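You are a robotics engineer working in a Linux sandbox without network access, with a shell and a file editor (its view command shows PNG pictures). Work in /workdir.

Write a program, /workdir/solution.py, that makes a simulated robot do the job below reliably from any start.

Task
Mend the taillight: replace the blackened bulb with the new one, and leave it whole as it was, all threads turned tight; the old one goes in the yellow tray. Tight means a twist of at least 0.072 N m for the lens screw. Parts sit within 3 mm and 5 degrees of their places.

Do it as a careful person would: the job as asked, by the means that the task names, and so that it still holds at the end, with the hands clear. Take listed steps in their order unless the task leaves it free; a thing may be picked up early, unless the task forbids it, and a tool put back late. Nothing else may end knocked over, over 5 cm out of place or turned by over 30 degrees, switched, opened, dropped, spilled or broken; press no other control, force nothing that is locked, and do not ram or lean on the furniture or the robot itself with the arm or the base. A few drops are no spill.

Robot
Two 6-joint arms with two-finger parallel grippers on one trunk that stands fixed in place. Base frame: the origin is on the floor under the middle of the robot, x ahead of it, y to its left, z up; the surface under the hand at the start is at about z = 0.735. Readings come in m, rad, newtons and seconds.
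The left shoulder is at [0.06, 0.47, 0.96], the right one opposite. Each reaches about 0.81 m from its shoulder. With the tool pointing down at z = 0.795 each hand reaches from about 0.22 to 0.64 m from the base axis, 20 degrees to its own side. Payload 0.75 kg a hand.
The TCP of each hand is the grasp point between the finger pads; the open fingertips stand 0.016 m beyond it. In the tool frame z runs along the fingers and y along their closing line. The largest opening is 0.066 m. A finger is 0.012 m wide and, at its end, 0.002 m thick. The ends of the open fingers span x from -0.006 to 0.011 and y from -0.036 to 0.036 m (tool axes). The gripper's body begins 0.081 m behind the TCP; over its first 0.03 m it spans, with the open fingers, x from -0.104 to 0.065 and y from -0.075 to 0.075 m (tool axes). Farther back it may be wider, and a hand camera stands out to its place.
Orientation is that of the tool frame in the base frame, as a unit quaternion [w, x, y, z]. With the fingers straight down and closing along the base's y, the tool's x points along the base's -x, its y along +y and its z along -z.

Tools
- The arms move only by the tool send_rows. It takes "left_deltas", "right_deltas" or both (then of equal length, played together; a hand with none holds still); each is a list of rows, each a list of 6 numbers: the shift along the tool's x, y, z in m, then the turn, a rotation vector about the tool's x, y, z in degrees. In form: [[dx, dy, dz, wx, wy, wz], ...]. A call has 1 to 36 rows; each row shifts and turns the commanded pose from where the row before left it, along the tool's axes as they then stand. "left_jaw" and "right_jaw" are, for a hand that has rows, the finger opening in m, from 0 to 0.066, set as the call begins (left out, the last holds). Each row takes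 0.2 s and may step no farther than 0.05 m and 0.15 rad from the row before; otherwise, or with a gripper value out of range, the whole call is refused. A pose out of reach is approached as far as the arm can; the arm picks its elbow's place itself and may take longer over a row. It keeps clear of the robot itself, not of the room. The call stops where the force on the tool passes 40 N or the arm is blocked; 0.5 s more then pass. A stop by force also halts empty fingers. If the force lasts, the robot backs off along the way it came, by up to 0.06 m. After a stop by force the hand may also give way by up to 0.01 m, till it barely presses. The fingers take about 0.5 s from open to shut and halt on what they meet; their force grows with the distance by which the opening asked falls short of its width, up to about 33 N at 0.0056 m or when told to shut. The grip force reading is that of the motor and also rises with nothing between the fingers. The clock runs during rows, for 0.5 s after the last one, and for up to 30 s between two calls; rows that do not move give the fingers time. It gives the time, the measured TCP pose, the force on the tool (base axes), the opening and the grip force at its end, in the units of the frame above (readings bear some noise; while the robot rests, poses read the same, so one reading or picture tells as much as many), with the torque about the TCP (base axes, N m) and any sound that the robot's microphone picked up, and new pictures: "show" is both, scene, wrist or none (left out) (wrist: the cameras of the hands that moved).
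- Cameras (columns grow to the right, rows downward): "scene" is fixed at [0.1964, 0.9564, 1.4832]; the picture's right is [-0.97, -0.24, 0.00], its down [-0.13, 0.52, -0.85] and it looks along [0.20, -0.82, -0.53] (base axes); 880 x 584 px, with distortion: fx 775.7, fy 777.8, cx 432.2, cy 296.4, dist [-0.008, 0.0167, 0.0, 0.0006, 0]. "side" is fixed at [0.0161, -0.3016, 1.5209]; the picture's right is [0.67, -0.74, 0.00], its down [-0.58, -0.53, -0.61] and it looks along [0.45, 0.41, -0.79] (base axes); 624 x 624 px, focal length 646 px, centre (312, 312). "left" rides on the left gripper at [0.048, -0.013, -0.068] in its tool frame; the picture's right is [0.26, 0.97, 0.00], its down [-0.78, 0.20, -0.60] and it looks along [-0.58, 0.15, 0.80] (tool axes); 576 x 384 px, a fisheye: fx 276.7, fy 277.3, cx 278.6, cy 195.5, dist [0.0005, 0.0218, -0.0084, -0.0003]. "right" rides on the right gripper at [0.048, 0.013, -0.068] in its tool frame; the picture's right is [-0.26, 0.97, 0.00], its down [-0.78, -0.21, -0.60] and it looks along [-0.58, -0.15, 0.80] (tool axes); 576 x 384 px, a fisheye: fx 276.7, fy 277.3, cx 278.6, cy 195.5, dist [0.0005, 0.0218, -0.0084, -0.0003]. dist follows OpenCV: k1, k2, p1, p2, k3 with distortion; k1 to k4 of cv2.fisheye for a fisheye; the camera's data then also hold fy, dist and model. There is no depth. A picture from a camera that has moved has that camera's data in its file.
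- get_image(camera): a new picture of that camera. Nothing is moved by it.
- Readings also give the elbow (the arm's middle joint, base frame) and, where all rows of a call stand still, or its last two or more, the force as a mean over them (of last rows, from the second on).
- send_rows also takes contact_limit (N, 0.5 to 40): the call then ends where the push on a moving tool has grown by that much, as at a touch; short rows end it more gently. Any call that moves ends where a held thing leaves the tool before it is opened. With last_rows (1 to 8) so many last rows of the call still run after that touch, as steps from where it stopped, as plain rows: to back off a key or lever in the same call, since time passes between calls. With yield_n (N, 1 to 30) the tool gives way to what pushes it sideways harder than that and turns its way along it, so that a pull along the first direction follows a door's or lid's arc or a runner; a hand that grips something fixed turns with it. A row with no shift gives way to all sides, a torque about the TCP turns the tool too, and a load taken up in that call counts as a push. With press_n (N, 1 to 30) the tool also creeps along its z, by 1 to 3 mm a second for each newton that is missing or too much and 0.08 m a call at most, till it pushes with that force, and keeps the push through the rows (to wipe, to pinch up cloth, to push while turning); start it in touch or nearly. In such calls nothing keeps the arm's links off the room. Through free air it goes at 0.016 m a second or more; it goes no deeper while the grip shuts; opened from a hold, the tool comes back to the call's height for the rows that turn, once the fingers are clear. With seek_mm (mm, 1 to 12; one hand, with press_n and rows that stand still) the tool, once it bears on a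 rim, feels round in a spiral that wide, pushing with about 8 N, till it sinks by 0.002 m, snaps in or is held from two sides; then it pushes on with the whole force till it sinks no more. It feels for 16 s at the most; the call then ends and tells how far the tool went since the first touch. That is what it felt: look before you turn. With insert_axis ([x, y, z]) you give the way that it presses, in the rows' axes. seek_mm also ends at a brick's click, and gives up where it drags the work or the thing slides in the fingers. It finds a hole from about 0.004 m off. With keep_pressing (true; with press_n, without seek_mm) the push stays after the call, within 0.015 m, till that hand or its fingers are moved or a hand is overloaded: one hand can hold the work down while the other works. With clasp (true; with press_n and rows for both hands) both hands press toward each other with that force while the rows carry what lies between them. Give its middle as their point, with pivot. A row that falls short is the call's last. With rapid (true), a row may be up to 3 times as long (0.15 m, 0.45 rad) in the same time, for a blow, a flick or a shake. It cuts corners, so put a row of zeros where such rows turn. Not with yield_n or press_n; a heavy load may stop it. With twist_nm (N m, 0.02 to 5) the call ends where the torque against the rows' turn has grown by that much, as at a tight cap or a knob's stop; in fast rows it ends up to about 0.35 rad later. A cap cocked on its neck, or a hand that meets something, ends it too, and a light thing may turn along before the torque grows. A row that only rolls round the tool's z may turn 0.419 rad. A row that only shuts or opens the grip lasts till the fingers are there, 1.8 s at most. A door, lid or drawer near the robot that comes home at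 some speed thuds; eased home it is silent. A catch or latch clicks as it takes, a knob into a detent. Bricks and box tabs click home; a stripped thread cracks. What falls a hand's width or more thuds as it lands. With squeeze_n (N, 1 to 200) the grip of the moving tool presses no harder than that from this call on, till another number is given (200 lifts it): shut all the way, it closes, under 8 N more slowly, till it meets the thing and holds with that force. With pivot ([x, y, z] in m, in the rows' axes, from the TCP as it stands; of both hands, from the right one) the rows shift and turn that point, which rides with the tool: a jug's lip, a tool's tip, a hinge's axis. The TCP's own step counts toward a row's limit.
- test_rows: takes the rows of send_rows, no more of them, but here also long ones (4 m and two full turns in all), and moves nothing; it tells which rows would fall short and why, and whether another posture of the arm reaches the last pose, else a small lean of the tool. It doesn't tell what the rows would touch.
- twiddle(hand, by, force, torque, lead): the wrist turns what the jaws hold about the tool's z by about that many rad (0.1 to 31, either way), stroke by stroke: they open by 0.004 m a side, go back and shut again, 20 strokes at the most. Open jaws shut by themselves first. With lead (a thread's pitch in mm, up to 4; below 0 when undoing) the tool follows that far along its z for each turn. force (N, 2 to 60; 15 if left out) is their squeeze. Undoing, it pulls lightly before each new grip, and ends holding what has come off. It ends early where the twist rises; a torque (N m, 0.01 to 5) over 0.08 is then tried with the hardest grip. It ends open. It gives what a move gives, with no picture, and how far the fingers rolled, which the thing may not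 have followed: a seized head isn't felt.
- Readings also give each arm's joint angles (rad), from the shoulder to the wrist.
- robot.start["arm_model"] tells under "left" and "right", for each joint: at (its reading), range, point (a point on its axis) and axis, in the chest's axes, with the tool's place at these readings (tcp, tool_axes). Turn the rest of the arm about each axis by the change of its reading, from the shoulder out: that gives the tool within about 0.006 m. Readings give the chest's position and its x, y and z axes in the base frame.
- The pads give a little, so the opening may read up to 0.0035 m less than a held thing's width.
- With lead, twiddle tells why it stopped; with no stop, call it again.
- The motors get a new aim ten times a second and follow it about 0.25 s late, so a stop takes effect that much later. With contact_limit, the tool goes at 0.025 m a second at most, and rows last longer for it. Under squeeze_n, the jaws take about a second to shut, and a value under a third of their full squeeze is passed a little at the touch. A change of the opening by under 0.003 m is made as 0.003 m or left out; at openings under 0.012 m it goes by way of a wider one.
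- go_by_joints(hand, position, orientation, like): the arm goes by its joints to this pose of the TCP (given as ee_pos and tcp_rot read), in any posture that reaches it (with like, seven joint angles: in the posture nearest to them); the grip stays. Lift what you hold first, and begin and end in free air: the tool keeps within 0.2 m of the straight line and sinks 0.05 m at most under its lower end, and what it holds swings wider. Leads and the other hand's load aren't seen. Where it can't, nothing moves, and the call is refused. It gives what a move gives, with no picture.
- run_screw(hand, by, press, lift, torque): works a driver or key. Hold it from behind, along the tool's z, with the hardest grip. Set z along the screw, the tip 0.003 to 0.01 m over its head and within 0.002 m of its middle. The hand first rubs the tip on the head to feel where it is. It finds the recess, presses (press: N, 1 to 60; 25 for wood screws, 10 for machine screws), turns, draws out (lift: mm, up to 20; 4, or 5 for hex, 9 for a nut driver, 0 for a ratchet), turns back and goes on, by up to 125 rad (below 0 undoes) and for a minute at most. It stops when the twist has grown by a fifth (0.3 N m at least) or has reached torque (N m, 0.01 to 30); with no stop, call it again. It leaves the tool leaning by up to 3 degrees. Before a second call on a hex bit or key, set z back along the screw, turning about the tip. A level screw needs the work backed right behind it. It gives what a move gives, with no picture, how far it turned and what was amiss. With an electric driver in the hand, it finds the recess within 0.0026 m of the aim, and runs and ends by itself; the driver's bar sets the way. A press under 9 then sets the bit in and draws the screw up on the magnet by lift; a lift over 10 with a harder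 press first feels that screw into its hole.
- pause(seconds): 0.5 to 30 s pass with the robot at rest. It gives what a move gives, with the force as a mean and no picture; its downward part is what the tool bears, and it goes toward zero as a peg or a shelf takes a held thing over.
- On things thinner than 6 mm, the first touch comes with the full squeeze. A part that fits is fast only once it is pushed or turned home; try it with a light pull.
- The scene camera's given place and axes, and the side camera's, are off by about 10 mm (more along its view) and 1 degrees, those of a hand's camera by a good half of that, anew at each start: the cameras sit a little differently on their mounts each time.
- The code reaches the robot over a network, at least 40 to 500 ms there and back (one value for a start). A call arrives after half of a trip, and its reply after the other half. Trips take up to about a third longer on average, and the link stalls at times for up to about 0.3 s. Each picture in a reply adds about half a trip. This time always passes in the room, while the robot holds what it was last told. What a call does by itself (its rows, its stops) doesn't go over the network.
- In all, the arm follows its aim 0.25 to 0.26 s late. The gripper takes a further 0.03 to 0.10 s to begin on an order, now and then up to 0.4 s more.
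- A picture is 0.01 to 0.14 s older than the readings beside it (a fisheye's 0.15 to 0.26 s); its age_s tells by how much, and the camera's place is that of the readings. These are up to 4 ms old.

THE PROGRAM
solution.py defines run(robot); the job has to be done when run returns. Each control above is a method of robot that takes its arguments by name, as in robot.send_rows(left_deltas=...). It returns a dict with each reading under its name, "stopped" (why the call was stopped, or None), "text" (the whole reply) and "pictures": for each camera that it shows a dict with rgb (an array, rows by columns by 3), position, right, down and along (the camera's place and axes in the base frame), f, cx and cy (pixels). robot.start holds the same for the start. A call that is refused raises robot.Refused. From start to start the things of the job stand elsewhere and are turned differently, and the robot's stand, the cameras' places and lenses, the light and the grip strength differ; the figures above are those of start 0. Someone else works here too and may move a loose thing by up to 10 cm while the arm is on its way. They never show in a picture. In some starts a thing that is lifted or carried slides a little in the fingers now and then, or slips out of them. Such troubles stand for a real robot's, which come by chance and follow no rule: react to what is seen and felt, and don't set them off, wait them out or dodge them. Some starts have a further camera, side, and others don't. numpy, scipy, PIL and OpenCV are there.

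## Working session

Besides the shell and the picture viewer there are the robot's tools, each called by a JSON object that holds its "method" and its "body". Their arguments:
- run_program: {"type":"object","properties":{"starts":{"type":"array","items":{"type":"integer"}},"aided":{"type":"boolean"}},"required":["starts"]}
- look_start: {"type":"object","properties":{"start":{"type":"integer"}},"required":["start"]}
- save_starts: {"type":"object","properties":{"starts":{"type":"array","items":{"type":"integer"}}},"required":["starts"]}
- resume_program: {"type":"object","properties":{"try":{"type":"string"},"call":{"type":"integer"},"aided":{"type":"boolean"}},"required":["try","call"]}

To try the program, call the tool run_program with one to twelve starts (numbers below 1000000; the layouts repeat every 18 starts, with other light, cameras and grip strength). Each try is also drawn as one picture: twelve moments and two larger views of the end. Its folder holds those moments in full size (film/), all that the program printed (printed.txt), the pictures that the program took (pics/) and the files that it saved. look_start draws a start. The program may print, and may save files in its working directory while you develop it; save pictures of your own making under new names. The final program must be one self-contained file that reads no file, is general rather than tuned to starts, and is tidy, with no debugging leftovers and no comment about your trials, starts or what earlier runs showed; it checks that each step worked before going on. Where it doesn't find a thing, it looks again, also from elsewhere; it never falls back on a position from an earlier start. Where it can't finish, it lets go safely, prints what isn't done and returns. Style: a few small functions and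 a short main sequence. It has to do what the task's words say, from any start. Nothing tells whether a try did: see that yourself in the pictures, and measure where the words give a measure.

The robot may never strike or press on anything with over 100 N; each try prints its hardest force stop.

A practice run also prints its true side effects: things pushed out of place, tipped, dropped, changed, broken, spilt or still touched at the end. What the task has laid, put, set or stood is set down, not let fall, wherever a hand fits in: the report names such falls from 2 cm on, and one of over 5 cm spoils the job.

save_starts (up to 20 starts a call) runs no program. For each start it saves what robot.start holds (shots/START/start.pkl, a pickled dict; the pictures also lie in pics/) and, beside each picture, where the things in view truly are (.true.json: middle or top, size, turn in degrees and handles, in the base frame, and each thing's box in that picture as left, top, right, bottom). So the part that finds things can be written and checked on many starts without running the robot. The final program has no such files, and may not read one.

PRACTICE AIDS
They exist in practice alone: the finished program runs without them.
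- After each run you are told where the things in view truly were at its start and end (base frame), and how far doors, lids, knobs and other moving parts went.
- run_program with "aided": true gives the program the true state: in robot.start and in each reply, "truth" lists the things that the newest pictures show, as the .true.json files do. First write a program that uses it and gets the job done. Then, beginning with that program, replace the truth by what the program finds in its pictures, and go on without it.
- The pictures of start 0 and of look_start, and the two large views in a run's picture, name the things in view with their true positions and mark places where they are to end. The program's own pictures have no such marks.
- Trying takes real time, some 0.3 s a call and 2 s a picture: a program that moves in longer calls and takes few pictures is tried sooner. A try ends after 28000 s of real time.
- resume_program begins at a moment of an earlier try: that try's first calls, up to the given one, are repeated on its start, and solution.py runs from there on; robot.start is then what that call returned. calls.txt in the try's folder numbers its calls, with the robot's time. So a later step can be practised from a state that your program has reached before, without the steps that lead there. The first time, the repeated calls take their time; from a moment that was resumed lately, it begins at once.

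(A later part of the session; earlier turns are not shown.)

```bash
cd /workdir; ls dev; wc -l dev/*.py
```

```text
C4.pkl
a1.py
a2.py
a3.py
a4.py
a5.py
b1.py
b2.py
b3.py
body.pkl
c1.py
c2.py
c3.py
c4.py
c5.py
c6.py
c7.py
core.py
core_old.py
core_v1.py
dbg.py
e1.py
e10.py
e11.py
e12.py
e13.py
e14.py
e15.py
e16.py
e17.py
e18.py
e2.py
e3.py
e4.py
e5.py
e6.py
e7.py
e8.py
e9.py
fing.pkl
fing.py
grip.txt
h.py
j1.py
j2.py
j3.py
k1.py
k2.py
k3.py
k4.py
kin.py
lens.pkl
lens.py
lib0.py
lib1.py
lib2.py
lib3.py
mk.sh
mock.py
mont.py
off.py
plan.py
state.pkl
state2.pkl
state3.pkl
steps.py
steps_v1.py
t1.py
t10.py
t11.py
t2.py
t3.py
t4.py
t5.py
t6.py
t7.py
t8.py
t9.py
vis0.py
vision.py
vision_old.py
vision_v1.py
     8 dev/a1.py
    12 dev/a2.py
    16 dev/a3.py
    12 dev/a4.py
    22 dev/a5.py
    12 dev/b1.py
    30 dev/b2.py
    30 dev/b3.py
    15 dev/c1.py
    15 dev/c2.py
    11 dev/c3.py
    10 dev/c4.py
    15 dev/c5.py
     5 dev/c6.py
    12 dev/c7.py
   210 dev/core.py
   206 dev/core_old.py
   194 dev/core_v1.py
    40 dev/dbg.py
    18 dev/e1.py
    12 dev/e10.py
    10 dev/e11.py
    13 dev/e12.py
    11 dev/e13.py
    12 dev/e14.py
    16 dev/e15.py
     4 dev/e16.py
     8 dev/e17.py
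    13 dev/e18.py
    17 dev/e2.py
    16 dev/e3.py
    13 dev/e4.py
    19 dev/e5.py
    18 dev/e6.py
    15 dev/e7.py
    17 dev/e8.py
    15 dev/e9.py
    66 dev/fing.py
     9 dev/h.py
    27 dev/j1.py
    17 dev/j2.py
    19 dev/j3.py
    20 dev/k1.py
    16 dev/k2.py
    10 dev/k3.py
     7 dev/k4.py
    23 dev/kin.py
    65 dev/lens.py
    36 dev/lib0.py
   110 dev/lib1.py
    29 dev/lib2.py
    52 dev/lib3.py
    66 dev/mock.py
    11 dev/mont.py
    25 dev/off.py
    21 dev/plan.py
   586 dev/steps.py
   390 dev/steps_v1.py
    16 dev/t1.py
    20 dev/t10.py
    33 dev/t11.py
    23 dev/t2.py
    12 dev/t3.py
    15 dev/t4.py
    12 dev/t5.py
    12 dev/t6.py
    10 dev/t7.py
     8 dev/t8.py
    15 dev/t9.py
    39 dev/vis0.py
   335 dev/vision.py
   230 dev/vision_old.py
   324 dev/vision_v1.py
  3831 total
```

```bash
cd /workdir/dev; cat core.py
```

```text
"""Mend the taillight: lens off, old bulb into the tray, new bulb in, lens on, both screws tight."""
from contextlib import suppress
from itertools import chain, islice, product
from types import SimpleNamespace

import cv2
import numpy as np
from numpy.linalg import inv, norm
from scipy.ndimage import (binary_closing, binary_fill_holes, binary_opening, distance_transform_edt, gaussian_filter,
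                           label, map_coordinates, maximum_filter, minimum_filter)
from scipy.optimize import least_squares
from scipy.spatial.transform import Rotation


class Trouble(Exception):
    """A step cannot be finished."""


# ---------------------------------------------------------------- geometry

X, Y, Z = np.eye(3)


def frame(position=(0, 0, 0), turn=(0, 0, 0)):
    """A pose from a position and a rotation vector."""
    pose = np.eye(4)
    pose[:3, :3], pose[:3, 3] = cv2.Rodrigues(np.array(turn, float))[0], position
    return pose


def apply(pose, points):
    return np.asarray(points) @ pose[:3, :3].T + pose[:3, 3]


def rotvec(pose):
    return Rotation.from_matrix(pose[:3, :3]).as_rotvec()


def unit(vector):
    return vector / (norm(vector, axis=-1, keepdims=True) + 1e-12)


def swing(start, end):
    """The least turn that takes one direction to another."""
    return frame(turn=unit(np.cross(start, end)) * np.arccos(np.clip(start @ end, -1, 1)))


def bearing(vector):
    return np.arctan2(vector[1], vector[0])


def grid(*axes):
    return np.stack(np.meshgrid(*axes), -1).reshape(-1, len(axes))


def down(position, heading=0.0, tilt=0.0):
    """The tool pointing down and tilted towards a heading; its camera is on the side that it comes from."""
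    return frame(position, heading * Z) @ frame(turn=(np.pi - tilt) * Y)


# ---------------------------------------------------------------- arms

JOINTS = [0, 1, 3, 4, 5, 6]
AXES = np.array([Z, Y, Y, Z, Y, Z])
LINKS = np.array([0 * Z, [0.0595, 0, 0.3], 0.3 * Z, 0 * Z, 0 * Z, 0.2 * Z])
LOWEST = np.array([-3.0, -1.7, 0.5, -2.4, 0.22, -2.95])          # clear of the stops and of the straight postures
HIGHEST = np.array([3.0, 1.2, 3.0, 2.4, 2.1, 2.95])
FRICTION = np.array([0.003, 0.013, 0.008, 0.004, 0.005, 0.004])   # rad by which a joint trails its aim
STIFFNESS = np.array([140, 160, 140, 30, 30, 10.0])               # N m / rad
TIP = 0.016                                                       # fingertips beyond the TCP
MOUNTS = {"left": frame([0.0475, -0.0127, -0.068], [-0.5436, -0.4177, 1.2641]),
          "right": frame([0.0475, 0.0127, -0.068], [-0.4479, -0.5828, 1.7599])}


class Arm:
    """One arm and its camera. `aim` holds the commanded joint angles, `offsets` what their readings lack."""

    def __init__(self, robot, name):
        self.robot, self.name, self.reading = robot, name, robot.start
        model = robot.start["arm_model"][name]
        self.shoulder = np.add(model["point"][1], robot.start["chest position"])
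        self.side = np.sign(self.shoulder[1])
        self.signs = np.where(AXES[:, 2], np.sign(model["axis"][0][2]), 1)
        self.mount, self.offsets, self.shut = MOUNTS[name], np.zeros(6), False
        self.aim, self.sag = self.angles(), np.array([0, -0.019, -0.006, 0, 0, 0])

    def read(self, key):
        return np.array(self.reading[f"{self.name}_{key}"])

    def gap(self):
        return float(self.read("finger_gap"))

    def angles(self):
        return self.read("joint angles")[JOINTS] * self.signs

    def chain(self, joints):
        pose = frame(self.shoulder)
        for axis, link, angle in zip(AXES, LINKS, joints):
            pose = pose @ frame(turn=angle * axis) @ frame(link)
        return pose

    def pose(self, joints=None):
        """Where the tool truly is at these joint readings, or now."""
        return self.chain((self.angles() if joints is None else joints) + self.offsets)

    def joints(self, target):
        """The joint readings at which the tool is at a pose."""
        wrist, upper, fore = apply(target, -LINKS[5]) - self.shoulder, norm(LINKS[1]), norm(LINKS[2])
        bend = np.arccos(np.clip((wrist @ wrist - upper ** 2 - fore ** 2) / (2 * upper * fore), -1, 1))
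        lift = np.arctan2(norm(wrist[:2]), wrist[2]) - np.arctan2(fore * np.sin(bend), upper + fore * np.cos(bend))
        crank = np.arctan2(LINKS[1, 0], LINKS[1, 2])
        hand = inv(frame(turn=bearing(wrist) * Z) @ frame(turn=(lift + bend) * Y)) @ target
        turns = bearing(hand[:, 2]), np.arccos(np.clip(hand[2, 2], -1, 1)), bearing(hand[2, :2] * [-1, 1])
        return np.r_[bearing(wrist), lift - crank, bend + crank, turns] - self.offsets

    def margin(self, *targets):
        """By how many rad the joints keep inside their working range at all these poses."""
        joints = np.array([self.joints(target) for target in targets])
        return min((joints - LOWEST).min(), (HIGHEST - joints).min())

    def checked(self, target):
        if self.margin(target) < -0.08:
            raise Trouble(f"the {self.name} arm cannot reach {target[:3, 3].round(3)}")
        return self.joints(target)

    def call(self, control, **arguments):
        try:
            self.reading = control(**arguments)
        except self.robot.Refused as refusal:
            raise Trouble(f"the {self.name} arm refused: {refusal}")
        if self.reading["stopped"]:
            self.aim = self.angles()
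            raise Trouble(f"the {self.name} arm stopped: {self.reading['stopped']}")

    def send(self, path, jaw=None, **options):
        """Run through joint aims, a row each."""
        if jaw is not None:
            options[f"{self.name}_jaw"], self.shut = float(jaw), jaw == 0
        for first in range(0, len(path), 36):
            poses = [self.chain(joints) for joints in [self.aim, *path[first:first + 36]]]
            steps = [inv(a) @ b for a, b in zip(poses, poses[1:])]
            rows = [np.round(np.r_[step[:3, 3], np.degrees(rotvec(step))], 8).tolist() for step in steps]
            self.call(self.robot.send_rows, **{f"{self.name}_deltas": rows}, **options)
            self.aim = path[first:first + 36][-1]

    def towards(self, goal, rate=0.1):
        """Joint aims from the present one to a goal, at so many rad a row."""
        change = np.abs(goal - self.aim)
        return list(np.linspace(self.aim, goal, int(max(change[:3].sum() * 1.6, change.sum()) / rate) + 2)[1:])

    def go(self, goal, rate=0.1):
        self.send(self.towards(goal, rate) + [goal])

    def roll_to(self, wrist, **options):
        self.send(self.towards(np.r_[self.aim[:5], wrist], 0.41), **options)

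    def travel(self, target):
        """Go to a pose through free air, by the joints."""
        goal, like = self.checked(target) + self.sag, np.zeros(7)
        pose, like[JOINTS] = self.chain(goal), goal * self.signs
        turn = np.roll(Rotation.from_matrix(pose[:3, :3]).as_quat(), 1)
        self.call(self.robot.go_by_joints, hand=self.name, position=pose[:3, 3].tolist(), orientation=turn.tolist(),
                  like=like.tolist())
        self.aim = goal

    def meant(self):
        """The pose at which the aim leaves the tool in free air."""
        return self.pose(self.aim - self.sag)

    def move(self, target):
        """Go to a pose, the TCP on a straight line and each joint helped over its friction."""
        start, goal, ends = self.aim - self.sag, self.checked(target), (self.meant()[:3, 3], target[:3, 3])
        count, path = int(max(norm(np.subtract(*ends)) / 0.02, np.abs(goal - start).sum() / 0.1)) + 2, []
        for joints, point in zip(np.linspace(start, goal, count)[1:], np.linspace(*ends, count)[1:]):
            pose = self.pose(joints)
            path.append(self.checked(frame(point - pose[:3, 3]) @ pose))
        pushed = path + self.sag + FRICTION * np.clip(np.diff([self.angles(), *path], axis=0) / 0.003, -1, 1)
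        self.send([*self.towards(pushed[0]), *pushed[1:], pushed[-1], pushed[-1], goal + self.sag])

    def rise(self, height):
        self.move(frame(height * Z) @ self.meant())

    def reach(self, target, across=0.0015, upright=0.002, tries=5):
        """Come to rest at a pose, learning by how much the joints sag there."""
        for _ in range(tries):
            self.move(target)
            error, miss = self.pose()[:3, 3] - target[:3, 3], self.joints(target) - self.angles()
            if VERBOSE: print("   miss", (miss * 1e3).round(0), "err", (error * 1e3).round(1), "sag", (self.sag * 1e3).round(0))
            if norm(error[:2]) < across and abs(error[2]) < upright:
                return
            self.sag = np.clip(self.sag + 0.5 * miss / max(1, norm(error) / 0.008), -0.05, 0.05)
        if norm(error) > 0.006:
            raise Trouble(f"the {self.name} hand does not get to {target[:3, 3].round(3)}")

    def loaded(self, force, aim):
        """The joint aims at which the tool, held where it is, pushes downward by so much more than at this aim."""
        sink = np.array([self.pose()[2, 3] - self.pose(self.angles() + 1e-4 * e)[2, 3] for e in np.eye(6)]) / 1e-4
        return aim + sink * force / STIFFNESS

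    def press(self, force):
        self.go(self.loaded(force, self.aim), 0.03)

    def grip(self, opening, squeeze=200, rows=1):
        """Set the jaws and tell their gap."""
        self.send([self.aim] * rows, opening, squeeze_n=squeeze)
        return self.gap()

    def look(self):
        self.send([self.aim] * 2, show="wrist")
        return View(self.reading["pictures"][self.name], self)
```

```bash
cd /workdir/dev; cat vision.py
```

```text
# ---------------------------------------------------------------- pictures

BRIGHTER, WARMER = np.array([0.6, 0.6, 0.6]), np.array([1.2, 0.3, -1.5])
SPOKES = np.array([[np.cos(a), np.sin(a)] for a in np.arange(24) * np.pi / 12])
PITCH = 0.0015
MAP = np.stack(np.meshgrid(np.arange(0.14, 0.6, PITCH), np.arange(-0.46, 0.46, PITCH), 0.0), -1)[:, :, 0]
FINGER_PARTS = [
    [[-0.0012, 0, TIP], [0.0086, 0, TIP], [0.0086, 0.0021, TIP], [0.018, 0.02, -0.028], [-0.022, 0.005, -0.044],
     [0.018, 0.004, -0.044]],
    [[0.02, 0.003, -0.03], [0.02, 0.022, -0.024], [0.02, 0.036, -0.03], [0.02, 0.042, -0.05], [0.02, 0.06, -0.075],
     [-0.03, 0.0, -0.08], [-0.02, 0.003, -0.04]]]


class View:
    """A picture of a hand's fisheye camera with the pose that it was taken from."""

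    def __init__(self, picture, arm):
        self.joints, self.tool, self.gap = arm.angles(), arm.pose(), arm.gap()
        self.camera = self.tool @ arm.mount
        self.focal, self.centre = np.array([picture["f"], picture["fy"]]), np.array([picture["cx"], picture["cy"]])
        self.lens = np.r_[picture["dist"][3::-1], 1]
        self.rgb = gaussian_filter(picture["rgb"].astype(float), (0.7, 0.7, 0))
        self.clear = self.without_fingers()

    def without_fingers(self):
        """Mask of what the fingers and the lens's dark corners leave free."""
        free = np.zeros(self.rgb.shape[:2], np.uint8)
        cv2.circle(free, self.centre.astype(int), 296, 1, -1)
        free[[0, -1]] = free[:, [0, -1]] = 0
        for side in (-1, 1):
            for part in FINGER_PARTS:
                corners = self.pixels(apply(self.tool, (np.array(part) + self.gap / 2 * Y) * [1, side, 1]))
                cv2.fillConvexPoly(free, cv2.convexHull(np.int32(corners)), 0)
        return cv2.erode(free, np.ones((7, 7))).astype(float)

    def pixels(self, points, camera=None):
        local = apply(inv(self.camera if camera is None else camera), points)
        radius = norm(local[..., :2], axis=-1, keepdims=True) + 1e-12
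        angle = np.arctan2(radius, local[..., 2:])
        return local[..., :2] / radius * angle * np.polyval(self.lens, angle ** 2) * self.focal + self.centre

    def rays(self, pixels):
        plane = (np.asarray(pixels) - self.centre) / self.focal
        angle = radius = norm(plane, axis=-1, keepdims=True)
        for _ in range(8):
            angle = radius / np.polyval(self.lens, angle ** 2)
        return np.concatenate([unit(plane) * np.sin(angle), np.cos(angle)], -1) @ self.camera[:3, :3].T

    def plan(self, image, height):
        """An image of this view as a map of the bench at a height; zero where it is out of sight."""
        pixels = self.pixels(MAP + height * Z).astype(np.float32)
        return cv2.remap((image.T * self.clear.T).T, pixels, None, cv2.INTER_LINEAR)

    def slopes(self, image=None):
        """The smoothed gradient, by row, column, channel and direction."""
        smooth = gaussian_filter(self.rgb if image is None else image, (1.5, 1.5, 0))
        return np.stack([np.gradient(smooth, axis=1), np.gradient(smooth, axis=0)], -1)

    def outline(self, edges, camera=None):
        """Pixels and picture normals of edge samples."""
        ends = self.pixels(edges, camera)
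        return ends[:, 0], unit(ends[:, 1] - ends[:, 0])[:, ::-1] * [-1, 1]

    def snap(self, pixels, normals, tones, reach):
        """The strongest edge of the right tone near each pixel along its normal, and a weight for it."""
        steps = np.arange(-reach - 1, reach + 1.01, 0.5)
        colours = sample(self.rgb, pixels[:, None] + normals[:, None] * steps[:, None])
        change = strength(colours[:, 2:] - colours[:, :-2], tones[:, None])
        best, rows = change[:, 1:-1].argmax(1) + 1, np.arange(len(pixels))
        before, peak, after = (change[rows, best + k] for k in (-1, 0, 1))
        offset = steps[best + 1] + 0.25 * np.clip((before - after) / np.minimum(before - 2 * peak + after, -1e-9), -1, 1)
        return pixels + normals * offset[:, None], np.clip(peak / 10, 0, 1) * (peak >= before) * (peak >= after)


def strength(change, tones):
    """How much of a change of colour goes the way of the tone; with no tone, any change counts."""
    return np.where(tones.any(-1), (change * tones).sum(-1), norm(change, axis=-1))


def sample(image, pixels):
    """Interpolated values of a picture."""
    if image.ndim == 3:
        return np.stack([sample(image[..., c], pixels) for c in range(image.shape[2])], -1)
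    return map_coordinates(image, [pixels[..., 1], pixels[..., 0]], order=1, mode="nearest")


def nearest(image, pixels):
    column, row = np.moveaxis(np.round(pixels).astype(int), -1, 0)
    return image[np.clip(row, 0, image.shape[0] - 1), np.clip(column, 0, image.shape[1] - 1)]


def edges_along(points, spacing):
    """Edge samples (a point and one just beyond it) along a line of points."""
    points = np.array(points, float)
    way = np.r_[0, np.cumsum(norm(np.diff(points, axis=0), axis=1))]
    at = np.arange(spacing / 2, way[-1] - 1e-4, spacing)[:, None] + [0, 1e-4]
    return np.stack([np.interp(at, way, column) for column in points.T], -1)


def rounded(half_x, half_y, radius, height=0.0, spacing=0.004):
    """Edge samples round a level rectangle with round corners."""
    points = [[x * (half_x - radius) + radius * np.cos(a), y * (half_y - radius) + radius * np.sin(a), height]
              for k, (x, y) in enumerate([(1, 1), (-1, 1), (-1, -1), (1, -1)])
              for a in np.linspace(k, k + 1, 12) * np.pi / 2]
    return edges_along(points + points[:1], spacing)


def finger_edges(gap):
    """The outline of the two fingertips in the tool frame, with the dark side always on the same hand."""
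    inner = [[-0.01, 0.0024, -0.0094], [-0.0021, 0.0002, 0.0134]]
    end = [[0.0, 0, TIP], [0.0076, 0, TIP]]
    outer = [[0.009, 0.0028, 0.0142], [0.012, 0.0087, -0.0002]]
    one = np.vstack([edges_along(line, 0.0013) for line in (inner, end, outer)]) + gap / 2 * Y
    return np.vstack([one * [1, -1, 1], one[:, ::-1]])


def fit_mount(mount, views):
    """Where the camera truly sits on the hand, from the fingertips in these views."""
    def moved(change):
        return frame(change[:3]) @ mount @ frame(turn=change[3:])

    def errors(change):
        return np.concatenate([weight * ((view.pixels(points, moved(change)) - seen) * normals).sum(1) / 0.3
                               for view, points, normals, seen, weight in matches] + [change / 0.007])

    span = np.arange(-0.018, 0.0181, 0.001)
    shifts, score = grid(span, span, span[::2]), 0
    for view in views[:4]:
        pixels, normals = view.outline(finger_edges(view.gap), mount)
        slopes = view.slopes(np.log(view.rgb.max(2, keepdims=True) + 10))[:, :, 0]
        found = nearest(slopes, view.pixels(finger_edges(view.gap)[:, 0] - shifts[:, None], mount))
        score = score + np.clip((found * normals).sum(-1), -0.03, 0.1).sum(1)
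    change = np.r_[shifts[np.argmax(score)], 0, 0, 0]
    for reach in (4, 3, 2, 2):
        matches = []
        for view in views:
            edges = finger_edges(view.gap)
            pixels, normals = view.outline(edges, moved(change))
            matches.append((view, edges[:, 0], normals, *view.snap(pixels, normals, BRIGHTER[None], reach)))
        change = least_squares(errors, change, loss="cauchy", x_scale=[1e-3] * 3 + [1e-2] * 3).x
    weights = np.concatenate([match[4] for match in matches])
    return moved(change), np.mean((np.abs(errors(change)[:-6]) < 2) & (weights > 0.3))


def search(view, shape, pose, width, turn):
    """The pose within a width and a turn of the given one at which a shape's edges show best."""
    slopes, best = view.slopes() * view.clear[..., None, None], (-1, pose)
    span = np.linspace(-width, width, 2 * int(min(width / 0.001, 16)) + 1)
    shifts = grid(span, span, [0])
    for rise, yaw in grid(np.linspace(-1, 1, 5) * min(width / 2, 0.015), np.arange(-turn, turn + 0.001, 0.035)):
        trial = pose @ frame(rise * Z, yaw * Z)
        edges, tones = apply(trial, shape[0][::2]), shape[1][::2]
        found = nearest(slopes, view.pixels(edges[:, 0] + (shifts @ trial[:3, :3].T)[:, None]))
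        score = np.clip(strength((found * view.outline(edges)[1][:, None]).sum(-1), tones), 0, 10).sum(1)
        if score.max() > best[0]:
            best = score.max(), trial @ frame(shifts[score.argmax()])
    return best[1]


def fit(views, shape, pose, tilt=0.02, rise=0.004):
    """Refine a thing's pose on its edges. Gives the pose and the share of the edges in sight that agree."""
    (edges, tones), change, spread = shape, np.zeros(6), np.array([0.02, 0.02, rise, tilt, tilt, 0.1]) / 3

    def errors(change):
        trial = pose @ frame(change[:3], change[3:])
        return np.concatenate([weight * ((view.pixels(apply(trial, points)) - seen) * normals).sum(1) / 0.4
                               for view, points, normals, seen, weight in matches] + [change / spread])

    for reach in (5, 3, 2, 2):
        trial, matches = pose @ frame(change[:3], change[3:]), []
        for view in views:
            pixels, normals = view.outline(apply(trial, edges))
            seen = nearest(view.clear, pixels) > 0
            snapped = view.snap(pixels[seen], normals[seen], tones[seen], reach)
            matches.append((view, edges[seen, 0], normals[seen], *snapped))
        change = least_squares(errors, change, loss="soft_l1", x_scale=[1e-3] * 3 + [1e-2] * 3).x
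    weights = np.concatenate([match[4] for match in matches])
    agreeing = np.sum((np.abs(errors(change)[:-6]) < 2) & (weights > 0.3))
    return pose @ frame(change[:3], change[3:]), agreeing / max(len(weights), 25)


def disc(view, image, point, radius, width):
    """The ray to the middle of a round spot that is darker in this image than its ground, and its contrast."""
    along = unit(point - view.camera[:3, 3])
    across = unit(np.cross(view.camera[:3, 1], along))
    plane, pitch = np.array([across, np.cross(along, across)]), radius / 16
    span = np.arange(-width, width, 2 * pitch)
    centres = grid(span, span)

    def at(places):
        return sample(image, view.pixels(point + places @ plane))

    steps = at(centres[:, None] + 1.25 * radius * SPOKES) - at(centres[:, None] + 0.75 * radius * SPOKES)
    contrast = np.sort(steps, axis=1)[:, :16].mean(1)
    circle = np.r_[centres[contrast.argmax()], radius]
    for _ in range(3):
        radii = circle[2] + np.linspace(-0.3, 0.3, 25) * radius
        rise = np.clip(np.gradient(at(circle[:2] + SPOKES[:, None] * radii[:, None]), axis=1), 0, None) ** 3 + 1e-12
        rim = circle[:2] + SPOKES * ((rise * radii).sum(1) / rise.sum(1))[:, None]
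        circle = least_squares(lambda c: (norm(rim - c[:2], axis=1) - c[2]) / pitch, circle, loss="soft_l1", x_scale=1e-3).x
    return unit(point + circle[:2] @ plane - view.camera[:3, 3]), contrast.max()


def crossing(views, rays):
    """The point nearest to the rays of these views, and by how much they miss it."""
    parts = [(np.eye(3) - np.outer(ray, ray), view.camera[:3, 3]) for view, ray in zip(views, rays)]
    point = np.linalg.solve(sum(p for p, _ in parts), sum(p @ origin for p, origin in parts))
    return point, max(norm(p @ (point - origin)) for p, origin in parts)


def redness(rgb):
    """High on the red lens, low on yellow and brass, about zero on all else."""
    return np.log(rgb + 8) @ [1, -2, 1]


def ring(plan, radius):
    """For each cell of a map, the values of twelve cells round it, sorted."""
    shifts = np.round(radius / PITCH * SPOKES[::2]).astype(int)
    return np.sort([np.roll(plan, shift, (0, 1)) for shift in shifts], axis=0)


def ellipse(middle, half_x, half_y):
    angles = np.linspace(0, 2 * np.pi, 61)[:, None]
    return edges_along(middle + half_x * np.cos(angles) * X + half_y * np.sin(angles) * Y, min(0.004, 0.6 * half_y))


def shape_of(*parts):
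    """Edge samples and their tones, from (edges, tone) pairs."""
    return np.vstack([edges for edges, _ in parts]), np.vstack([[tone] * len(edges) for edges, tone in parts])


# The taillight's frame has its origin in the middle of the seated lens's top, x along it and the tab on -y.
SCREWS = (-0.046, 0.046)
PLATE, TAB = rounded(0.071, 0.0335, 0.017, -0.0382), rounded(0.0346, 0.0467, 0.0068, -0.0474)
LENS = shape_of((rounded(0.0649, 0.0279, 0.0115), 0 * X))
BODY = shape_of((PLATE[(PLATE[:, 0, 1] > -0.032) | (np.abs(PLATE[:, 0, 0]) > 0.039)], WARMER),
                (TAB[TAB[:, 0, 1] < -0.036], WARMER), (ellipse(-0.0351 * Z, 0.035, 0.023), -BRIGHTER),
                *[(ellipse([x, 0, -0.0075], 0.0024, 0.0024), BRIGHTER) for x in SCREWS])
TABLE, BOARD, TOP = 0.735, 0.745, 0.795     # heights of the table, the board and the seated lens
HEAD = 0.0025                               # of the middle of a screw's head over the lens


def see_screws(view, height=TOP):
    """The rays to the two screw heads, as pale spots in the red the right way apart; or None."""
    image = redness(view.rgb)
    red = gaussian_filter(view.plan(image, height), 0.7)
    spot = ring(red, 0.008)[1] - np.maximum(red, 0)
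    found = (spot > 0.1) & (spot == maximum_filter(spot, 9))
    points, scores = MAP[found] + height * Z, spot[found]
    pairs = np.minimum(scores, scores[:, None]) * (np.abs(norm(points - points[:, None], axis=-1) - 0.095) < 0.02)
    if not pairs.any():
        return None
    ends = sorted(points[list(np.unravel_index(pairs.argmax(), pairs.shape))], key=lambda point: -point[1])
    return np.array([disc(view, image, point, 0.0043, 0.004)[0] for point in ends])


def lens_between(view, rays):
    """The lens's pose from the rays to its screws; their spacing tells the height."""
    ends = rays / -rays[:, 2:]
    ends = view.camera[:3, 3] + ends * 0.092 / norm(ends[1] - ends[0])
    return frame(ends.mean(0) - HEAD * Z, bearing(ends[1] - ends[0]) * Z)


def largest(mask):
    labels = label(mask)[0]
    return mask & (labels == np.bincount(labels[mask], minlength=1).argmax())


def bare_ground(views):
    """Maps of the bare board and the bare table: the largest warm and cool regions without an edge."""
    seen = edges = warmth = 0
    for view in views:
        colours = gaussian_filter(view.plan(np.log(view.rgb + 8), BOARD), (1, 1, 0))
        whole = minimum_filter(view.plan(view.clear, BOARD), 9) > 0.99
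        change = norm(np.gradient(colours - 0.6 * colours.mean(2, keepdims=True), axis=(0, 1)), axis=(0, 3))
        seen, edges, warmth = seen + whole, edges + whole * (change > 0.042), warmth + whole * (colours @ (X - Z))
    things = label((seen == 0) | (edges > 0))[0]
    plain = binary_opening((things == 0) | (np.bincount(things.ravel())[things] < 120), iterations=2)
    return largest(plain & (warmth > 0)), largest(plain & (warmth < 0))


def see_body(view):
    """The rough pose of the open taillight, as a broad dark patch; or None."""
    light = view.plan(np.log(view.rgb.max(2) + 8), BOARD + 0.012)
    dark = binary_fill_holes(binary_closing((light > 0.1) & (light < np.percentile(light[light > 0.1], 70) - 0.55), iterations=2))
    cores = label(distance_transform_edt(dark) * PITCH > 0.024)[0]
    for k in range(1, cores.max() + 1):
        middle, size, angle = cv2.minAreaRect(np.float32(MAP[cores == k][:, :2]))
        if abs(max(size) - 0.095) < 0.025 and min(size) < 0.045:
            return frame([*middle, TOP], np.radians(angle + 90 * (size[1] > size[0])) * Z)


def see_tray(view):
    """The middle of the tray's floor, and whether its whole rim is in view; or None."""
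    yellow = largest(view.plan(redness(view.rgb), 0.772) < -0.5)
    if yellow.sum() * PITCH ** 2 > 0.003:
        middle, size, _ = cv2.minAreaRect(np.float32(MAP[yellow][:, :2]))
        return np.r_[middle, BOARD + 0.004], norm(np.sort(size) - [0.09, 0.11]) < 0.02


GLASS, STUB = 0.0115, 0.0275     # a bulb's radius, and how far its stub ends from the middle of the glass


def see_glass(view):
    """Where the new bulb's glass lies: a white spot on the board with brass beside it; or None."""
    white = gaussian_filter(view.plan(np.log(view.rgb.min(2) + 8), BOARD + GLASS), 1)
    brass = gaussian_filter(view.plan(-redness(view.rgb), BOARD + GLASS), 1)
    spot = np.minimum(white, ring(white, 0.005)[0]) - ring(white, 0.019)[-3]
    spot *= (ring(brass, 0.016)[-1] > 0.3) & (ring(brass, 0.04)[-2] < 0.3) & (brass < 0.15) & (ring(white, 0.019)[0] > 1)
    return MAP[np.unravel_index(spot.argmax(), spot.shape)] + (BOARD + GLASS) * Z if spot.max() > 0.12 else None


def stub_direction(views, glass):
    """The way from the middle of a bulb's glass to its stub, and the share of the stub that shows as brass."""
    directions = np.array([[np.cos(a) * np.cos(b), np.sin(a) * np.cos(b), np.sin(b)]
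                           for a, b in grid(np.arange(0, 6.28, 0.15), np.arange(-1.5, 1.51, 0.15))])
    for _ in range(2):
        score = area = 0
        for view in views:
            eye = view.camera[:3, 3]
            pixels = grid(np.arange(0, 576, 2), np.arange(0, 384, 2))
            off = norm(np.cross(view.rays(pixels), glass - eye), axis=1)
            pixels = pixels[(off > GLASS) & (off < 0.032) & (nearest(view.clear, pixels) > 0)]
            rays, brass = view.rays(pixels), np.clip(-nearest(redness(view.rgb), pixels) / 0.15 - 1.3, 0, 1)
            cover = 0
            for along, radius in ((0.0145, 0.0072), (0.019, 0.0058), (0.0228, 0.0055)):
                centres = glass + along * directions - eye
                gaps = np.sqrt(np.maximum((centres ** 2).sum(1)[:, None] - (centres @ rays.T) ** 2, 0))
                cover = np.maximum(cover, np.clip((radius - gaps) / 0.001 + 0.5, 0, 1))
            score, area = score + cover @ (2 * brass - 1), area + cover.sum(1)
        best, share = directions[score.argmax()], (score / np.maximum(area, 30))[score.argmax()] / 2 + 0.5
        directions = unit(best + grid(*[np.linspace(-0.15, 0.15, 11)] * 3))
    return best, share
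```

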